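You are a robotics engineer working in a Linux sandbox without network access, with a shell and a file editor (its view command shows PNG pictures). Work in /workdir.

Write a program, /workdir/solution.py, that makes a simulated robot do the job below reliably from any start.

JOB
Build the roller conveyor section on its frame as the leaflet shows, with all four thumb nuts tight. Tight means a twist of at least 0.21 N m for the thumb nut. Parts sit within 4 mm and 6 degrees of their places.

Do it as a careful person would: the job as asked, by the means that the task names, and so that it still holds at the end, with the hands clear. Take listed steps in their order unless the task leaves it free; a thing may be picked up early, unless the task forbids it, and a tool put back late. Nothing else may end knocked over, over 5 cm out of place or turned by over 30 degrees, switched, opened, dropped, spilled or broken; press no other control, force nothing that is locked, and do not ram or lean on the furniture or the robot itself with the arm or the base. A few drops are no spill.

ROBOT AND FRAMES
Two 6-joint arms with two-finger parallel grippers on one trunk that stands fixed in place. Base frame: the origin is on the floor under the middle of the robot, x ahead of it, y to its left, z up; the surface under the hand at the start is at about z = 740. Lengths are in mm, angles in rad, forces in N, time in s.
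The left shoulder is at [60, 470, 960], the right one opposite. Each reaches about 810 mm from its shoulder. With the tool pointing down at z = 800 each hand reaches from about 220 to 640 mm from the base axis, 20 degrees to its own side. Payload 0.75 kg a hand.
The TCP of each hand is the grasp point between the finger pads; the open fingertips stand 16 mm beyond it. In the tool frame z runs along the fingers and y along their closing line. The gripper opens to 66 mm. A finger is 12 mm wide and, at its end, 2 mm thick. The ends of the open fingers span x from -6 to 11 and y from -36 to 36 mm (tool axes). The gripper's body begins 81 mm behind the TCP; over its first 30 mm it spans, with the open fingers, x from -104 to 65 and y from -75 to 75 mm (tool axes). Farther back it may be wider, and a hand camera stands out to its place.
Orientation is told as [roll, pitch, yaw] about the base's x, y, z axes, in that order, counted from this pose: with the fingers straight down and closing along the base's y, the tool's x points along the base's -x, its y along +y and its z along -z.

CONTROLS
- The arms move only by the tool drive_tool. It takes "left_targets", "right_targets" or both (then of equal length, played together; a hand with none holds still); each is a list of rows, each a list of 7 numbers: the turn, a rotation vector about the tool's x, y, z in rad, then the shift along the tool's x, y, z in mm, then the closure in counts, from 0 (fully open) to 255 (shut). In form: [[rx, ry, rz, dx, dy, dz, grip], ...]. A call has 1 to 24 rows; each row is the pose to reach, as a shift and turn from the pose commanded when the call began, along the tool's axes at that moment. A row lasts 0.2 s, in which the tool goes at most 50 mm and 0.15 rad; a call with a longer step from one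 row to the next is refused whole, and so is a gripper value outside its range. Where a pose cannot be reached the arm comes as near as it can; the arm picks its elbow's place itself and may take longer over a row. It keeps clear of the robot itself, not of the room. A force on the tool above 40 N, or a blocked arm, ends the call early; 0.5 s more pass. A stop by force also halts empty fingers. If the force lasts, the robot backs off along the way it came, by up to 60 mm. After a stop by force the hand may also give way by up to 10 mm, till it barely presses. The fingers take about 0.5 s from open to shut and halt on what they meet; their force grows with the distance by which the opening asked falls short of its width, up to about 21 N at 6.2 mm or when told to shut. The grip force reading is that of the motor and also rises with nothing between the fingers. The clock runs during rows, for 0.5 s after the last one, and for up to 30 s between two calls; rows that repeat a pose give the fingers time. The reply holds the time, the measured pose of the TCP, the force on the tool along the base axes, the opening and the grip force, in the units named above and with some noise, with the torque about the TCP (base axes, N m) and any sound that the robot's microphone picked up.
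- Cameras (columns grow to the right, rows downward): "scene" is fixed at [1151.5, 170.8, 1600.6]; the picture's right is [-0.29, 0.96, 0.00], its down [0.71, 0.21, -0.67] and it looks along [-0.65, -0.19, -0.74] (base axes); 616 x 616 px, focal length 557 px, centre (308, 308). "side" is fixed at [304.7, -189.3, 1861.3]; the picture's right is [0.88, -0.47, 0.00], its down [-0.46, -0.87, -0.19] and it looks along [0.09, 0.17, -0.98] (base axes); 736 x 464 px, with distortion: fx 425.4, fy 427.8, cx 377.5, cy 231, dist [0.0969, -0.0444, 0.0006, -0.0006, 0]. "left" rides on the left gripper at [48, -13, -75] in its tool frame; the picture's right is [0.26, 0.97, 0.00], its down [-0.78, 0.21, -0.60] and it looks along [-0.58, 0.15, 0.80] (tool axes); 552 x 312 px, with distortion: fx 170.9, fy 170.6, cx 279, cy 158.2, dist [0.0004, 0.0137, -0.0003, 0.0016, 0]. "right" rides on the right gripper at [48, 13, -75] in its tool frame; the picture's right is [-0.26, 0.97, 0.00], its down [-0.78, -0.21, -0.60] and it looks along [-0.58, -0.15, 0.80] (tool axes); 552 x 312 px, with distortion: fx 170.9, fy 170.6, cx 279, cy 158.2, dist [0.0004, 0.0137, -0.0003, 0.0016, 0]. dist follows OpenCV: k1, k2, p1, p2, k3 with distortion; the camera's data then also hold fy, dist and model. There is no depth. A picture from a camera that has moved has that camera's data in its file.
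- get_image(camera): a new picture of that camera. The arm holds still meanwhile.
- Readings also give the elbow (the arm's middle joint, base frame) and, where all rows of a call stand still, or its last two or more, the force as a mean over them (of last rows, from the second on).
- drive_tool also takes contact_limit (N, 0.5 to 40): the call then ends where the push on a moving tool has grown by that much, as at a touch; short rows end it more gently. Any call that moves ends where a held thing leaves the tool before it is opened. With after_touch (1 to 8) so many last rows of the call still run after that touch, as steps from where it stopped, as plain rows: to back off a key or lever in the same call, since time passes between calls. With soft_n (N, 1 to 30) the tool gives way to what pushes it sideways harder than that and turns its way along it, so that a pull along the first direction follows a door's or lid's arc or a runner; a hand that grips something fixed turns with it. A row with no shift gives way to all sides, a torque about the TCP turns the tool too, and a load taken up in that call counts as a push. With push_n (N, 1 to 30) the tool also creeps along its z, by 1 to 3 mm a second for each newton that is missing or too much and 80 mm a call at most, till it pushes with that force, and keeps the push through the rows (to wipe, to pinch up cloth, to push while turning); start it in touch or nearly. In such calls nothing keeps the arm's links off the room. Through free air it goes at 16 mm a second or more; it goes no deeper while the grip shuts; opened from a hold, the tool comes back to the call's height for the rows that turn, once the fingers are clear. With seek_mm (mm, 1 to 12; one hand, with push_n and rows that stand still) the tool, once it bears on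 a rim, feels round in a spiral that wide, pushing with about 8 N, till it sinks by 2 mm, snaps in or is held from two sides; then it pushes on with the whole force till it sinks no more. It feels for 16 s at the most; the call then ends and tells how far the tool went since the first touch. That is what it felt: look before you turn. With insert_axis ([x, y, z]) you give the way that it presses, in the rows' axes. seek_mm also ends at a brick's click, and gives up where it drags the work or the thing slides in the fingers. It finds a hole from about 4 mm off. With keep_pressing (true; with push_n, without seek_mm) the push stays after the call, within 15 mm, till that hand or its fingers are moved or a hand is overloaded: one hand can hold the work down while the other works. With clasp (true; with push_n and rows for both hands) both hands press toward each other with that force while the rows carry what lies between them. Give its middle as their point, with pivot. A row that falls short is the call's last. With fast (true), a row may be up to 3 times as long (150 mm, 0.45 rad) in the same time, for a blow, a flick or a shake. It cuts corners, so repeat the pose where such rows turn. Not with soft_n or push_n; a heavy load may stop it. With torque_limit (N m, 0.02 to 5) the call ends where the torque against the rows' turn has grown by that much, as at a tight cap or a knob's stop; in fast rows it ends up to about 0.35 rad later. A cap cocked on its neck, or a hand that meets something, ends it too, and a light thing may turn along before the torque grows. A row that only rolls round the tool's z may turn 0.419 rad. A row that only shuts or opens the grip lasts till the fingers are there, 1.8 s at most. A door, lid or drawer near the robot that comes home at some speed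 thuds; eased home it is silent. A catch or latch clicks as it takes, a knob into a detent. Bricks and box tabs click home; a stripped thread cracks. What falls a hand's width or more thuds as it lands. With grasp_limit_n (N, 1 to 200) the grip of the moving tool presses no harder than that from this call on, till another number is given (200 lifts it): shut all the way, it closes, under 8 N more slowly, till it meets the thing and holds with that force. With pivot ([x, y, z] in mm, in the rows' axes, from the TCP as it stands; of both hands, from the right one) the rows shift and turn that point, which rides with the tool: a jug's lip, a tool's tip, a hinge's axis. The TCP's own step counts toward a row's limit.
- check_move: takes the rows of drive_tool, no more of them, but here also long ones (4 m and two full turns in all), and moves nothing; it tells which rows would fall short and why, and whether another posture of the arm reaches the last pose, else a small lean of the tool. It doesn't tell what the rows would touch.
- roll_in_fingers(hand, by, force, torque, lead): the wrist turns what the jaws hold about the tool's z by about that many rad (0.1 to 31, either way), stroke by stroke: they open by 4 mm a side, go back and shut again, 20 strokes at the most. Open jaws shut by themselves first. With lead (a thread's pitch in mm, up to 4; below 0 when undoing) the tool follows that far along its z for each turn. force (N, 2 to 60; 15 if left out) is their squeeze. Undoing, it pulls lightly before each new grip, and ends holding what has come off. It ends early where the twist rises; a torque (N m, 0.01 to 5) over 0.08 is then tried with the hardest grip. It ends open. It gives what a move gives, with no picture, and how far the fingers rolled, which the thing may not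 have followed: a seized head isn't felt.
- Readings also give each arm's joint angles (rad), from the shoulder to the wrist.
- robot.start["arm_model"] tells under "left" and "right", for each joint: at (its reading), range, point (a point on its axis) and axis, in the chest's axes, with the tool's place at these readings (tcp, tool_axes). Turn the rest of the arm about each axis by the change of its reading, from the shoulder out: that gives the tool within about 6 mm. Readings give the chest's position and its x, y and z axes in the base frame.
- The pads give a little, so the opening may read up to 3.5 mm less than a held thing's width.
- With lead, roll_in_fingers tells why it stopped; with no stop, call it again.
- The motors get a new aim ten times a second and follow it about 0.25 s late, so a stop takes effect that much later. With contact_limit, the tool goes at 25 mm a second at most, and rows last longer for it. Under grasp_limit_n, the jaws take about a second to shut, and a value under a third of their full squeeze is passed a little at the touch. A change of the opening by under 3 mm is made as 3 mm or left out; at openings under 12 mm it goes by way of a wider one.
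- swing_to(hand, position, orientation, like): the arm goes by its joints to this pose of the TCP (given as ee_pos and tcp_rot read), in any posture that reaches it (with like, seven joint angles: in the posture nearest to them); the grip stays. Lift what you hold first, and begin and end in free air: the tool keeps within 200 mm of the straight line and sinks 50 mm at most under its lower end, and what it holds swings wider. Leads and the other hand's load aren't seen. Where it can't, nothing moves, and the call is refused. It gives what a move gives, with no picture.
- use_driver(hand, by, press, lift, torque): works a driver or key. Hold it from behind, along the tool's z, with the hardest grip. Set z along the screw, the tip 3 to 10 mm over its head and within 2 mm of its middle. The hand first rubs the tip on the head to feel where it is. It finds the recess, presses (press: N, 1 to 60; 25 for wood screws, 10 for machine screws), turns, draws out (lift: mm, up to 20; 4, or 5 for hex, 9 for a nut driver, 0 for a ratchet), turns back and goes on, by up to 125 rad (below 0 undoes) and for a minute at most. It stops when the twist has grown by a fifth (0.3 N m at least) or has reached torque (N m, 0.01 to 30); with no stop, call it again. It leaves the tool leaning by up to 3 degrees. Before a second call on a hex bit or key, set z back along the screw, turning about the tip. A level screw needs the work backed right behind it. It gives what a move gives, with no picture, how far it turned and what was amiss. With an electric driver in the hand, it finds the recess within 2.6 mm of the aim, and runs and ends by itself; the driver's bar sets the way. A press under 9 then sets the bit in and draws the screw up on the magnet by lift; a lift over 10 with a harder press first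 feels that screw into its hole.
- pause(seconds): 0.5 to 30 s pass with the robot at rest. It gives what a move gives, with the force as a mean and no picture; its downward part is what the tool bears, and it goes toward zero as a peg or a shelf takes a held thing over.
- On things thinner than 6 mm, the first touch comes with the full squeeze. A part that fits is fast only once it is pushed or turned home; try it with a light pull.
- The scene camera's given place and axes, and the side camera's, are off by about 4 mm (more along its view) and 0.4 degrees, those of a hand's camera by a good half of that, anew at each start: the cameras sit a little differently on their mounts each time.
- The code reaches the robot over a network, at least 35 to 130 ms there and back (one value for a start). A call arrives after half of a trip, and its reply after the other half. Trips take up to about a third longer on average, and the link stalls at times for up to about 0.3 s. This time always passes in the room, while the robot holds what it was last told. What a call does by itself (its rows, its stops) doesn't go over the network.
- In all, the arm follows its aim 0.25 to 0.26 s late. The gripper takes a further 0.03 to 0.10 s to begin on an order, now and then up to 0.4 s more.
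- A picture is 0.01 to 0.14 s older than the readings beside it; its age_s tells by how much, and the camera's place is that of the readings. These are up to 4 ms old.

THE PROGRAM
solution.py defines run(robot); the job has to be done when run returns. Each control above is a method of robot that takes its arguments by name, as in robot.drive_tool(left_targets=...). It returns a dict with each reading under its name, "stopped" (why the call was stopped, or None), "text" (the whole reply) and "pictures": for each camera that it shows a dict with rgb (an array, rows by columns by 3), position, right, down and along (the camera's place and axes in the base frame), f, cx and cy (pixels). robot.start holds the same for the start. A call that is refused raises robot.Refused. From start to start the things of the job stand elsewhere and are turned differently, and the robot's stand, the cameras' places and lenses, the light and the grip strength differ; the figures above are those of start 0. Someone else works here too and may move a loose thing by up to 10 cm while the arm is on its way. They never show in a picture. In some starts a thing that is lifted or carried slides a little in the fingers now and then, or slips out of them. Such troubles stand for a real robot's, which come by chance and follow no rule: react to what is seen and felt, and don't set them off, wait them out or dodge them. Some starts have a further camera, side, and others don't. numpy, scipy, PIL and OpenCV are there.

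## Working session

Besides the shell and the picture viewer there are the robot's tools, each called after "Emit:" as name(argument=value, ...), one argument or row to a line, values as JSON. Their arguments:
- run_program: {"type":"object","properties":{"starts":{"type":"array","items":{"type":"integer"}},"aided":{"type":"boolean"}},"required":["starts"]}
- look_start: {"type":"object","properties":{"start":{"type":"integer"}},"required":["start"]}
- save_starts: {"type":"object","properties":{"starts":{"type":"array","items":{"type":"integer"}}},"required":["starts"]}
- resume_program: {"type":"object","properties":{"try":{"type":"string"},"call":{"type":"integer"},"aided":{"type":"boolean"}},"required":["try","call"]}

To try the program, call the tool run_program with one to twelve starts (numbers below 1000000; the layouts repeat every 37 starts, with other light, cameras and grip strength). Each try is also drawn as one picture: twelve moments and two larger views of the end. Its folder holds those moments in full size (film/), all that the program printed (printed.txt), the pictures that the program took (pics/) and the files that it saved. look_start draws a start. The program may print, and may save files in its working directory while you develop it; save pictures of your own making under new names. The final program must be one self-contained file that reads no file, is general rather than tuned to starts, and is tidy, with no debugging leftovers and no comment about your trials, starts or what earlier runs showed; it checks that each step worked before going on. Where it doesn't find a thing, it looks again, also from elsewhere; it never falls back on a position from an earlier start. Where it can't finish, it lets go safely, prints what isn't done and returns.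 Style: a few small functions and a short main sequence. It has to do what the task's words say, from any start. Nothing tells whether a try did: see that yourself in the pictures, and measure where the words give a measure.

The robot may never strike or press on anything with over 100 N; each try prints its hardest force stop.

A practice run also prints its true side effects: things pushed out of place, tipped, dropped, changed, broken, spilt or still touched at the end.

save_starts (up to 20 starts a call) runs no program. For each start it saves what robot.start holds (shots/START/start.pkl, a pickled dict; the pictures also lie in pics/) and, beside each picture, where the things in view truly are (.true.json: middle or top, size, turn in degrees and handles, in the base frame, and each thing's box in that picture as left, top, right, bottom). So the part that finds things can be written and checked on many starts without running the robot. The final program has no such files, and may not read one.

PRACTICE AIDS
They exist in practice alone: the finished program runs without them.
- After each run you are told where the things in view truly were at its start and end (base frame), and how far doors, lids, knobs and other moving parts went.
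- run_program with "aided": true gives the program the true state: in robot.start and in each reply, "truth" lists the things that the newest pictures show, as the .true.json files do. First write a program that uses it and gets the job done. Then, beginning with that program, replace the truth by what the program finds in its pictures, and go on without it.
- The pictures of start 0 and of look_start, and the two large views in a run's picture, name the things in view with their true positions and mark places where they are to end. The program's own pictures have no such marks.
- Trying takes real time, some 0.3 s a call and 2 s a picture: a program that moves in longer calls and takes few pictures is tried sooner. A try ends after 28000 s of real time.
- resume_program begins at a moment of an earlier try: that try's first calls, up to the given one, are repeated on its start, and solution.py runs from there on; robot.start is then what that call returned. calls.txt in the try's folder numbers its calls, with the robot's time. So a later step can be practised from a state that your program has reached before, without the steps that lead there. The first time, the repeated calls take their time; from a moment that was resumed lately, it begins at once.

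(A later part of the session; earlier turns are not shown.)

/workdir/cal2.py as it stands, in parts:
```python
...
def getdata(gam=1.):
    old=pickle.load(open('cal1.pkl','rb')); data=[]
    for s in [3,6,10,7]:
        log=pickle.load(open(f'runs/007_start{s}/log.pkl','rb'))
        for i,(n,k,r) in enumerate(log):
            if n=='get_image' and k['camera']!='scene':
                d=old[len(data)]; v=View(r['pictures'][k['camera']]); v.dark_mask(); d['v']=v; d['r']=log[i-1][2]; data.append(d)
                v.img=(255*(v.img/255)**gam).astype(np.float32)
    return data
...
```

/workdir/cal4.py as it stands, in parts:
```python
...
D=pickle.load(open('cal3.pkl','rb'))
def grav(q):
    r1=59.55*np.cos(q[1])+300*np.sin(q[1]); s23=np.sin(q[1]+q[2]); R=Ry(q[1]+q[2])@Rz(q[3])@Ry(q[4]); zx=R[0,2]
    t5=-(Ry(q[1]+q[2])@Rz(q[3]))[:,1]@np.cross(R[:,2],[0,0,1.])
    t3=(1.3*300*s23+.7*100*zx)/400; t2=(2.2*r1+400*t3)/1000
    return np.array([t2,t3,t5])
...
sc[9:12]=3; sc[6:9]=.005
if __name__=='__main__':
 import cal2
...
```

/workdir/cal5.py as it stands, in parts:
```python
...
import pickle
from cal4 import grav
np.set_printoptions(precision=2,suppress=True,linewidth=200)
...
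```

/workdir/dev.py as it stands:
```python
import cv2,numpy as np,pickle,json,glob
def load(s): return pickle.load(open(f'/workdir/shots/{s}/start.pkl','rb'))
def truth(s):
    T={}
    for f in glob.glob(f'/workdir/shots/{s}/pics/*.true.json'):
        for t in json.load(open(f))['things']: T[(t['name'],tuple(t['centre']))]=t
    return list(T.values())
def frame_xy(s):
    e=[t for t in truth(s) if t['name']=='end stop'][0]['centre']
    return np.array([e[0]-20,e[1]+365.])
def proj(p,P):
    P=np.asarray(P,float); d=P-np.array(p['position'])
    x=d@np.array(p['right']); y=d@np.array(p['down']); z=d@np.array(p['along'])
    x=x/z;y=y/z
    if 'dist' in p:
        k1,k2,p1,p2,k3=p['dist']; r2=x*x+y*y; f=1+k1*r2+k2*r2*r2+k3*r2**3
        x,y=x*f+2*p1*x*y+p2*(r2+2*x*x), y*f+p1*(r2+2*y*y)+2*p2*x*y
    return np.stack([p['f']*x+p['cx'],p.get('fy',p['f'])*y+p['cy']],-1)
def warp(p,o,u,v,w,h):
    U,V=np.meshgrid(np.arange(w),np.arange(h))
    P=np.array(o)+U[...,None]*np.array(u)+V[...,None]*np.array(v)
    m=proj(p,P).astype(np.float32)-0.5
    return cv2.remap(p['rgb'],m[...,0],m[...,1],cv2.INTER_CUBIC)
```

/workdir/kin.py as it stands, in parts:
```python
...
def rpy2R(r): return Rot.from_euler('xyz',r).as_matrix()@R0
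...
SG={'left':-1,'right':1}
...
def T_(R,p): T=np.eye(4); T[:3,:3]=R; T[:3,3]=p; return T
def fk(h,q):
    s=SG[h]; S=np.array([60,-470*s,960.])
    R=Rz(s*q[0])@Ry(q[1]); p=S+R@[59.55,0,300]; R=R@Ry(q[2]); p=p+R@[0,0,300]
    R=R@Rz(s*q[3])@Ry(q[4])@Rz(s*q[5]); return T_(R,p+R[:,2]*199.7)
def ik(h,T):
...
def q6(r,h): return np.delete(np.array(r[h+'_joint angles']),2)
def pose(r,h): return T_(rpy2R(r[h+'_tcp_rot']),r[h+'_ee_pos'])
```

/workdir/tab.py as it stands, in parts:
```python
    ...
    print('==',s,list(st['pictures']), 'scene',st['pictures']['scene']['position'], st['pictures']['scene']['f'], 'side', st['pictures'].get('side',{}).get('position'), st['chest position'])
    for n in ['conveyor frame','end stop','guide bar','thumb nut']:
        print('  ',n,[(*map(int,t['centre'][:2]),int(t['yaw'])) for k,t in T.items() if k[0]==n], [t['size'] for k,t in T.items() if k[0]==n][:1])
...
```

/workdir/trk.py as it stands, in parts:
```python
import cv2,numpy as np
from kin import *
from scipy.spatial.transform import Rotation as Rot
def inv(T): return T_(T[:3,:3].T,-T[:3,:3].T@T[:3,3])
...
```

```bash
cd /workdir; cat > lay.py <<'E'
from dev import *
ims=[]
for s in range(37):
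    T=truth(s); f=frame_xy(s)
    def d(p): return int(min(np.hypot(p[0]-60,abs(p[1])-470),9999))
    print(s,f.astype(int),'N',' '.join('(%d,%d|%d)'%(t['centre'][0]-f[0],t['centre'][1]-f[1],d(t['centre'])) for t in T if t['name']=='thumb nut'),'B',' '.join('(%d,%d,%d|%d)'%(t['centre'][0]-f[0],t['centre'][1]-f[1],(t['yaw']+90)%180-90,d(t['centre'])) for t in T if t['name']=='guide bar'))
    p=load(s)['pictures']['side']
    im=warp(p,[f[0]-290,f[1]-560,750],[0,4.2,0],[4.2,0,0],250,170)
    cv2.putText(im,str(s),(3,14),0,.5,(255,255,255),1); ims.append(im)
ims+= [ims[0]*0]*5
cv2.imwrite('v/lay.png',np.vstack([np.hstack(ims[i*6:i*6+6]) for i in range(7)])[:,:,::-1])
E
python3 lay.py
```

```text
0 [500  50] N (-161,91|431) (-156,-135|478) (-214,11|467) (-157,154|388) B (220,-282,3|701) (57,-464,3|500)
1 [600  50] N (-146,115|498) (-215,308|343) (-168,-66|586) (-199,99|468) B (7,-489,-15|547) (-9,-280,3|582)
2 [550 -50] N (-217,292|355) (-167,28|552) (-147,-126|451) (-210,-148|390) B (-6,-236,-1|517) (-6,-304,3|497)
3 [500  50] N (-151,-164|458) (-173,129|394) (-153,14|497) (-202,-75|504) B (-41,-218,-1|500) (84,-318,0|561)
4 [600 -50] N (-171,-7|553) (-188,82|561) (-206,152|496) (-193,-136|448) B (-10,-207,1|571) (39,-319,-3|587)
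5 [500  50] N (-187,173|353) (144,144|645) (-203,45|443) (-179,-58|530) B (-11,-230,3|517) (-36,-299,0|460)
6 [500   0] N (-160,-98|465) (-217,26|496) (-174,-153|413) (-152,-38|519) B (-40,-220,-4|471) (-60,-310,1|412)
7 [550   0] N (-147,-142|474) (-210,151|424) (-145,64|532) (-193,-23|536) B (11,-213,2|563) (-52,-303,2|468)
8 [550 -50] N (-162,44|568) (-143,173|490) (-179,-23|504) (-217,86|512) B (-63,-223,5|470) (-15,-292,2|491)
9 [500   0] N (-189,106|442) (-174,25|518) (-206,-71|462) (-160,-141|432) B (-41,-219,4|471) (-29,-304,-5|443)
10 [450 100] N (144,46|624) (-154,-51|482) (-149,75|380) (-109,-221|448) B (33,-493,26|429) (-21,-284,-4|466)
11 [500  50] N (-198,83|414) (-217,155|346) (-147,-85|524) (-137,70|462) B (-52,-219,1|491) (-19,-302,-10|474)
12 [500  50] N (-139,44|481) (-202,57|434) (-157,-22|524) (-83,-384|382) B (-79,-229,10|463) (-23,-325,-1|460)
13 [600  50] N (-204,-235|440) (-207,-84|548) (-172,157|452) (-155,-10|577) B (14,-216,0|631) (130,-292,-6|707)
14 [550   0] N (-145,-36|554) (-211,268|344) (-166,154|452) (-164,27|550) B (56,-225,1|598) (29,-292,3|548)
15 [550 100] N (-175,151|383) (-196,-55|516) (-171,30|466) (-189,-124|538) B (-28,-225,-1|576) (-60,-298,3|508)
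16 [600 100] N (-159,74|482) (-190,-67|559) (-225,173|371) (-177,-154|552) B (-56,-250,6|580) (-21,-432,4|537)
17 [550   0] N (-164,101|492) (-155,163|454) (-155,-90|506) (-148,-230|417) B (53,-234,-3|592) (-71,-318,4|445)
18 [550   0] N (-173,99|487) (-178,-24|544) (-194,155|432) (-166,-129|470) B (101,-229,-9|638) (-19,-470,23|471)
19 [550   0] N (-138,68|534) (-176,-114|474) (-143,2|582) (-199,33|525) B (-16,-215,0|538) (59,-308,4|572)
20 [550   0] N (-142,-81|521) (-152,-161|457) (-150,3|577) (-186,67|504) B (-1,-228,-1|545) (12,-305,8|528)
21 [600 -50] N (-227,-160|406) (-162,167|517) (-202,31|563) (-188,-43|515) B (1,-225,-1|575) (20,-303,4|572)
22 [500  50] N (-175,6|491) (-198,65|429) (-147,-82|526) (-158,-221|411) B (47,-483,-18|488) (0,-281,-4|500)
23 [600 -50] N (-171,-1|558) (-155,150|533) (-142,-55|540) (-175,61|586) B (-34,-209,-1|548) (116,-282,-6|670)
24 [500  50] N (-192,12|477) (-174,92|422) (-190,-138|456) (-161,-65|533) B (8,-227,0|535) (74,-452,2|518)
25 [550 100] N (-172,148|387) (-200,69|417) (-197,-157|506) (-198,-52|513) B (11,-248,-10|595) (-41,-454,8|463)
26 [500   0] N (-179,124|433) (-229,-21|496) (-159,23|527) (-155,-77|485) B (60,-476,-11|500) (-50,-264,-26|441)
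27 [600  50] N (-163,170|452) (-200,-233|444) (-155,-69|592) (-180,-153|514) B (10,-285,-5|598) (-23,-446,-4|522)
28 [550  50] N (-139,426|351) (-174,-164|476) (-140,-102|545) (-198,15|499) B (-57,-457,21|437) (-76,-266,-15|485)
29 [450 100] N (-211,27|386) (-209,178|263) (-218,108|313) (-154,19|422) B (-21,-211,-2|514) (105,-282,6|572)
30 [550 -50] N (-178,147|486) (-224,-86|426) (-187,-22|500) (-201,-168|383) B (-10,-215,3|521) (32,-297,-9|536)
31 [500 100] N (-190,53|403) (138,-37|706) (-141,-107|551) (-208,-179|454) B (-82,-236,-3|489) (-80,-301,-3|449)
32 [550   0] N (-167,21|553) (-238,-144|412) (-186,149|442) (-139,-312|384) B (-53,-241,-4|493) (-26,-468,6|464)
33 [550   0] N (-200,27|529) (-146,-64|532) (-213,209|380) (-205,-79|483) B (31,-473,2|521) (-53,-269,-18|481)
34 [500   0] N (-158,-58|499) (-165,-111|452) (-143,56|509) (142,-94|692) B (-13,-228,0|490) (4,-307,-9|472)
35 [550  50] N (-226,-70|521) (-139,43|515) (-203,38|477) (-190,-231|416) B (44,-438,4|540) (67,-271,-21|610)
36 [550 -50] N (-204,108|501) (-214,-88|431) (-147,65|569) (-154,-143|435) B (-10,-226,0|517) (-17,-297,2|488)
```

View /workdir/v/lay.png

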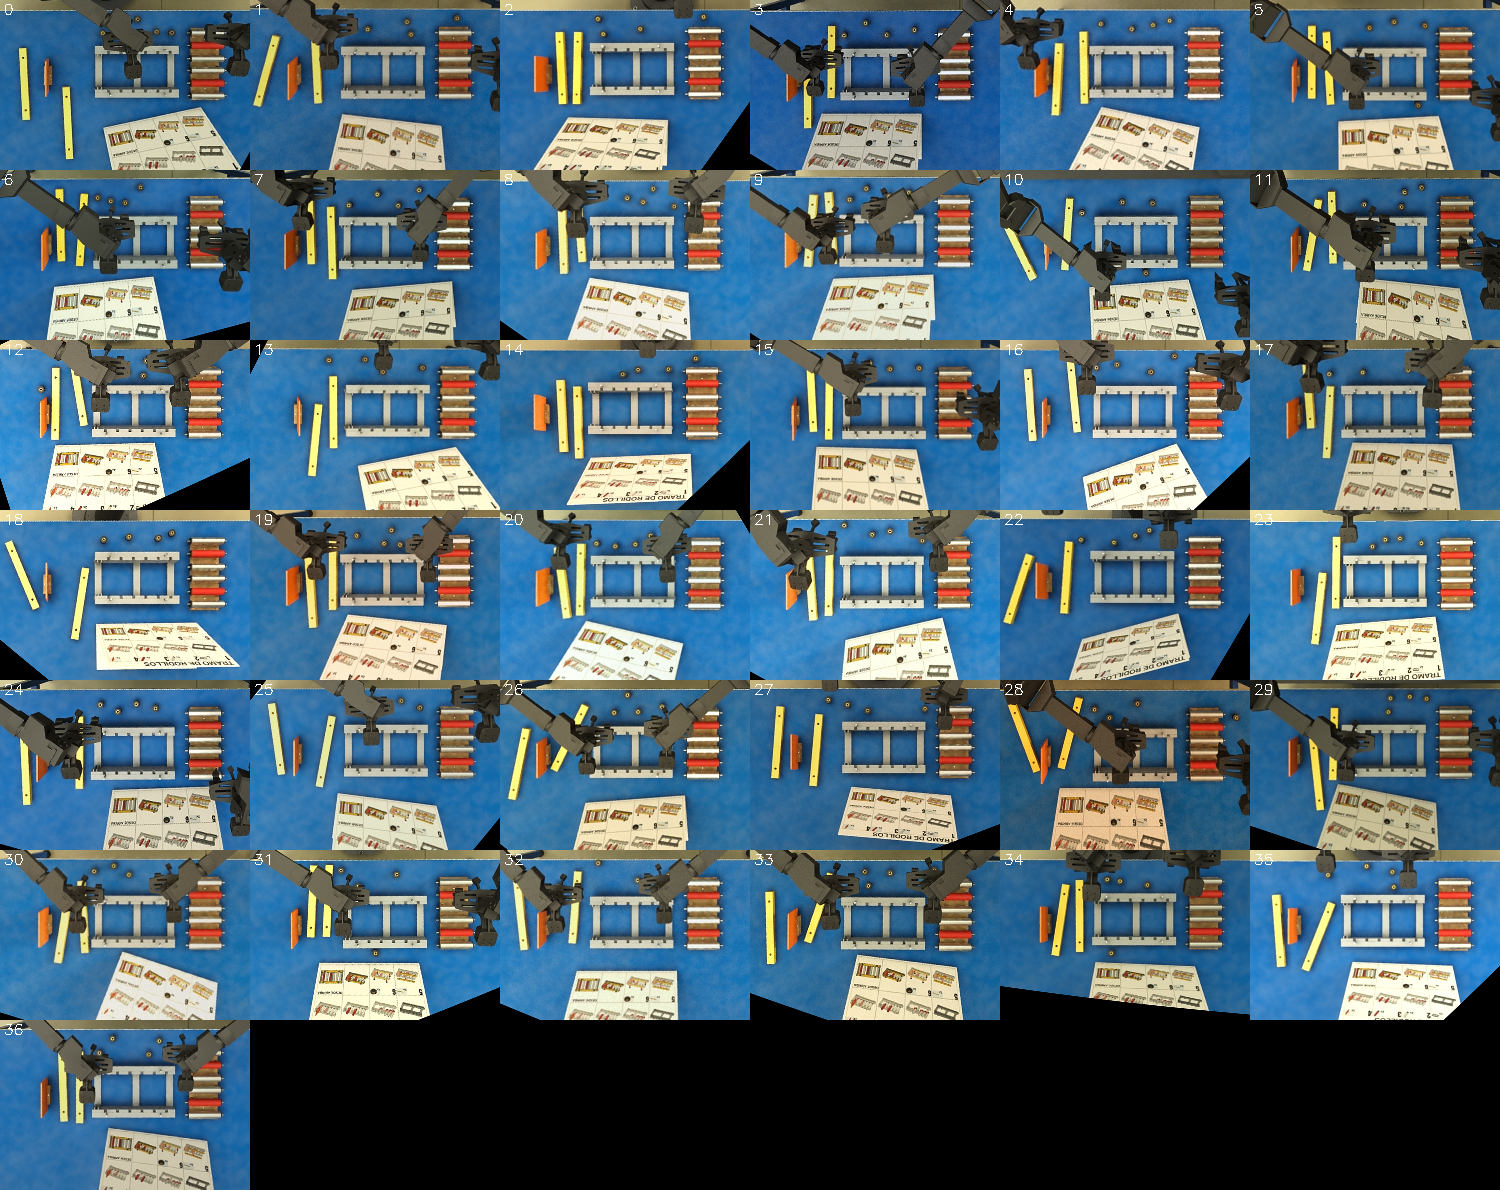

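```bash
cd /workdir; cat > fr.py <<'E'
import pickle,numpy as np
from kin import *
from cal4 import grav
np.set_printoptions(precision=1,suppress=True,linewidth=200)
D=[]
for s in(3,6,10,7):
    log=pickle.load(open(f'runs/007_start{s}/log.pkl','rb')); prev={h:q6(log[0][2],h) for h in SG}
    for n,k,r in log[1:]:
        if n=='swing_to':
            h=k['hand']; qc=ik(h,T_(rpy2R(k['orientation']),k['position'])); q=ik(h,pose(r,h))
            if qc is not None and q is not None and r['stopped'] is None:
                D.append((s,h,q-prev[h],(q-qc)*1e3,grav(q),q,np.linalg.norm(fk(h,q6(r,h))[:3,3]-r[h+'_ee_pos']),(q-q6(r,h))*1e3))
            prev[h]=q6(r,h)
    del log
print(len(D),'fk diff',np.percentile([d[6] for d in D],[50,90]),np.std([d[7] for d in D],0))
for j in range(6):
    for sg in(1,-1):
        for s in(3,6,10,7):
            d=[x for x in D if x[0]==s and x[2][j]*sg>.06]; y=np.array([x[3][j] for x in d]); gi={1:0,2:1,4:2}.get(j)
            A=np.c_[np.ones(len(d)),[x[4][gi] for x in d]] if gi is not None else np.ones((len(d),1))
            c=np.linalg.lstsq(A,y,rcond=None)[0]; print(j+1,sg,len(d),c,'%.1f'%np.std(y-A@c),end=' | ')
        print()
print(np.percentile([d[4] for d in D],[5,50,95],axis=0)*100)
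E
sed -i 's/^def pred.*/if __name__!="__main__": pass\n&/' cal4.py; python3 - <<'E'
import re
s=open('/workdir/cal4.py').read()
i=s.index('def grav'); j=s.index('if __name__')
open('/workdir/grav.py','w').write('from kin import *\n'+s[i:j])
E
sed -i 's/from cal4 import grav/from grav import grav/' fr.py; python3 fr.py
```

```text
224 fk diff [0.4 0.7] [0.7 0.9 1.3 1.  1.3 1.1]
1 1 19 [-3.8] 1.3 | 1 1 23 [-3.] 1.1 | 1 1 25 [-3.6] 1.3 | 1 1 19 [-3.] 1.0 | 
1 -1 24 [3.6] 1.6 | 1 -1 27 [3.2] 1.7 | 1 -1 22 [3.5] 1.6 | 1 -1 24 [3.7] 1.5 | 
2 1 22 [0.2 5. ] 2.9 | 2 1 26 [-4.6  9.2] 2.1 | 2 1 22 [-7.8 13.7] 2.1 | 2 1 23 [-5.5 10.7] 3.3 | 
2 -1 25 [10. 43.] 2.1 | 2 -1 22 [14.6 39.6] 1.7 | 2 -1 27 [13.9 39.5] 1.8 | 2 -1 26 [12.7 40.8] 1.9 | 
3 1 26 [-8.   5.8] 3.0 | 3 1 27 [-24.9  23.7] 3.1 | 3 1 29 [ 3.9 -8.7] 2.6 | 3 1 29 [-2.7 -1.1] 3.0 | 
3 -1 27 [-23.6  42.1] 5.1 | 3 -1 26 [19.2 -3.2] 3.7 | 3 -1 25 [ 3.8 12.4] 4.3 | 3 -1 26 [-10.8  29.2] 6.3 | 
4 1 14 [-3.9] 3.6 | 4 1 15 [-4.6] 3.6 | 4 1 13 [-5.4] 3.3 | 4 1 17 [-4.6] 2.6 | 
4 -1 15 [2.9] 2.4 | 4 -1 16 [3.3] 2.6 | 4 -1 16 [3.8] 3.2 | 4 -1 13 [4.] 2.4 | 
5 1 21 [-5.6  9.3] 4.4 | 5 1 24 [-4.7 14.4] 3.8 | 5 1 23 [-3.8 13.9] 3.0 | 5 1 25 [-5.8 -0.9] 4.4 | 
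5 -1 25 [ 3.9 -1.8] 3.6 | 5 -1 23 [ 4.9 26.3] 2.7 | 5 -1 27 [4.9 1.5] 3.4 | 5 -1 23 [ 4.4 13.5] 2.9 | 
6 1 25 [-6.1] 2.9 | 6 1 24 [-5.1] 3.3 | 6 1 24 [-5.3] 3.4 | 6 1 22 [-5.1] 2.7 | 
6 -1 27 [5.3] 2.7 | 6 -1 28 [5.5] 3.4 | 6 -1 30 [5.3] 2.9 | 6 -1 30 [5.3] 2.1 | 
[[ 27.5  82.6 -17.1]
 [ 81.2  93.2  -1.9]
 [ 99.4  97.3  15.8]]
```

```bash
cd /workdir; cat cal2.py | head -40; python3 - <<'E'
import pickle,numpy as np
np.set_printoptions(precision=4,suppress=True)
for k,(p,M) in pickle.load(open('cal5.pkl','rb')).items(): print(k,M[:3].ravel())
E
cat runs/007_start3/calls.txt | head -20
```

```text
from trk import *; from dev import frame_xy
import pickle,time,sys
np.set_printoptions(precision=2,suppress=True,linewidth=170)
def getdata(gam=1.):
    old=pickle.load(open('cal1.pkl','rb')); data=[]
    for s in [3,6,10,7]:
        log=pickle.load(open(f'runs/007_start{s}/log.pkl','rb'))
        for i,(n,k,r) in enumerate(log):
            if n=='get_image' and k['camera']!='scene':
                d=old[len(data)]; v=View(r['pictures'][k['camera']]); v.dark_mask(); d['v']=v; d['r']=log[i-1][2]; data.append(d)
                v.img=(255*(v.img/255)**gam).astype(np.float32)
    return data
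if __name__=='__main__':
  for gam in [1.,1.5,2.2]:
    data=getdata(gam)[::2]; P=dict(FP); keys=[k for k in P if k not in('L','H','sh','Zs')]
    for it in range(4):
        A=np.zeros((len(keys),)*2); b=np.zeros(len(keys)); rms=[]
        for d in data:
            v=d['v']; d['T'],I=fit(v,d['T'],lambda e:frame_model(P,e),Rs=(3,2.5)); T=d['T']; eye=inv(T)[:3,3]; rms.append((I['rms'],I['frac']))
            E=frame_model(P,eye)[0][I['idx']]; uv=v.pix(ap(T,E[:,:3])); r=((I['uv']-uv)*I['n2']).sum(1); J=jac(v,T,E,I['n2']); K=[]
            for k in keys:
                E2=frame_model({**P,k:P[k]+.01},eye)[0][I['idx']]; K.append(((v.pix(ap(T,E2[:,:3]))-uv)*I['n2']).sum(1)/.01)
            K=np.array(K).T; w=np.sqrt(I['w']/(1+(r/.5)**2)); J=J*w[:,None]; K=K*w[:,None]; r=r*w
            Q=np.linalg.qr(J)[0]; K-=Q@(Q.T@K); r-=Q@(Q.T@r); A+=K.T@K; b+=K.T@r
        x=np.linalg.solve(A+np.eye(len(b))*.1,b)
        for k,dx in zip(keys,x): P[k]=round(float(P[k]+dx*1.2),2)
    print(gam,np.mean(rms,0).round(3).tolist(),P)
(3, 'left') [  0.2541  -0.7763  -0.5769  47.4366   0.9672   0.2038   0.1518 -12.8266
  -0.0003  -0.5966   0.8026 -75.2023]
(3, 'right') [ -0.2571  -0.776   -0.576   47.3035   0.9664  -0.2064  -0.1533  13.3982
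   0.0001  -0.596    0.803  -74.3103]
(6, 'left') [  0.256   -0.7759  -0.5765  47.7954   0.9667   0.2061   0.1519 -12.4967
   0.0009  -0.5962   0.8028 -75.6301]
(6, 'right') [ -0.2549  -0.7765  -0.5762  48.6264   0.967   -0.2046  -0.152   12.4675
   0.0002  -0.5959   0.803  -74.2936]
(10, 'left') [  0.2569  -0.7753  -0.577   48.5603   0.9665   0.2062   0.1532 -12.6948
   0.0002  -0.597    0.8022 -74.5952]
(10, 'right') [ -0.2552  -0.7765  -0.5761  47.1035   0.9669  -0.2049  -0.1521  12.6955
   0.      -0.5958   0.8031 -74.1306]
(7, 'left') [  0.2557  -0.7739  -0.5795  47.818    0.9668   0.2049   0.153  -13.0416
   0.0003  -0.5993   0.8005 -75.5516]
(7, 'right') [ -0.2556  -0.7771  -0.5751  47.9048   0.9668  -0.204   -0.1541  11.7771
   0.0024  -0.5954   0.8034 -73.9553]
1 1.9 s swing_to
2 3.5 s swing_to
3 3.6 s get_image
4 5.4 s swing_to
5 6.5 s pause
6 6.6 s get_image
7 8.2 s swing_to
8 9.3 s pause
9 9.4 s get_image
10 11.2 s swing_to
11 12.3 s pause
12 12.4 s get_image
13 14.7 s swing_to
14 15.8 s pause
15 15.9 s get_image
16 17.7 s swing_to
17 18.8 s pause
18 18.9 s get_image
19 20.2 s swing_to
20 21.3 s pause
```

```bash
cd /workdir; python3 - <<'E'
import pickle,numpy as np,cv2
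from trk import *
np.set_printoptions(precision=5,suppress=True,linewidth=200)
log=pickle.load(open('runs/009_start3/log.pkl','rb'))
ims=[]
for i,(n,k,r) in enumerate(log):
    if n=='get_image':
        p=r['pictures']['left']; print(p['position'],p['right'],p['down'],p['along'],p.get('age_s'),[k for k in p]); rr=log[i-1][2]; print('   ',rr['left_ee_pos'],rr['left_tcp_rot'],rr['left_joint angles'],rr['left_gripper_width'])
        ims.append(p['rgb'])
cv2.imwrite('v/g.png',np.vstack([np.hstack(ims[:2]),np.hstack(ims[2:])])[:,:,::-1])
print(log[-2][2]['text'])
E
```

```text
[332.8 312.4 951.7] [0.2421 0.9702 0.0018] [ 0.7819 -0.1963  0.5917] [ 0.5745 -0.1419 -0.8062] 0.037 ['position', 'right', 'down', 'along', 'f', 'cx', 'cy', 'fy', 'dist', 'model', 'age_s', 'rgb']
    [380.0, 301.0, 876.3] [0.0, 0.005, -0.503] [0.485, 0.187, 0.0, 1.976, 0.0, 0.984, -0.017] 50.0
[332.5 312.2 951.6] [0.2416 0.9704 0.0003] [ 0.7831 -0.1952  0.5905] [ 0.573  -0.1425 -0.8071] 0.041 ['position', 'right', 'down', 'along', 'f', 'cx', 'cy', 'fy', 'dist', 'model', 'age_s', 'rgb']
    [379.7, 300.9, 875.9] [-0.002, 0.007, -0.503] [0.485, 0.187, 0.0, 1.977, 0.002, 0.986, -0.017] 35.0
[332.4 312.6 951.5] [0.2424 0.9701 0.0034] [ 0.7826 -0.1976  0.5904] [ 0.5734 -0.1405 -0.8071] 0.021 ['position', 'right', 'down', 'along', 'f', 'cx', 'cy', 'fy', 'dist', 'model', 'age_s', 'rgb']
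    [379.6, 301.3, 875.7] [0.002, 0.009, -0.503] [0.487, 0.187, 0.0, 1.977, -0.002, 0.986, -0.016] 19.0
[332.1 312.4 951.4] [0.242  0.9702 0.0018] [ 0.7837 -0.1966  0.5892] [ 0.5721 -0.1412 -0.8079] 0.025 ['position', 'right', 'down', 'along', 'f', 'cx', 'cy', 'fy', 'dist', 'model', 'age_s', 'rgb']
    [379.2, 301.1, 875.5] [0.0, 0.009, -0.503] [0.487, 0.187, 0.0, 1.979, 0.0, 0.986, -0.017] 0.0
clock: 148.8
left_ee_pos: [379.2, 301.1, 875.5]
left_tcp_rot: [0.0, 0.009, -0.503]
left_wrist_force: [-0.9, -0.2, 0.0]
left_mean force: [0.97, -0.48, 0.49]
left_moment: [-0.08, -0.22, -0.03]
left_gripper_width: 0.0
left_gripper_force: 19.0
left_joint angles: [0.487, 0.187, 0.0, 1.979, 0.0, 0.986, -0.017]
left_elbow: [161.0, 415.9, 1244.2]
right_ee_pos: [299.3, -479.8, 1016.5]
right_tcp_rot: [0.002, 0.014, 0.0]
right_wrist_force: [0.3, -0.4, 0.5]
right_mean force: [0.11, 0.01, 0.04]
right_moment: [0.01, 0.0, 0.02]
right_gripper_width: 66.0
right_gripper_force: 0.0
right_joint angles: [-0.044, -0.374, 0.0, 2.094, 0.002, 1.436, -0.044]
right_elbow: [6.0, -468.0, 1261.0]
left joints allow a turn about the tool's z of: [2.967, -2.967]
chest position: [0.1, 0.0, 960.0]
chest axes: [[1.0, 0.0, 0.0], [0.0, 1.0, 0.0], [0.0, 0.0, 1.0]]
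```

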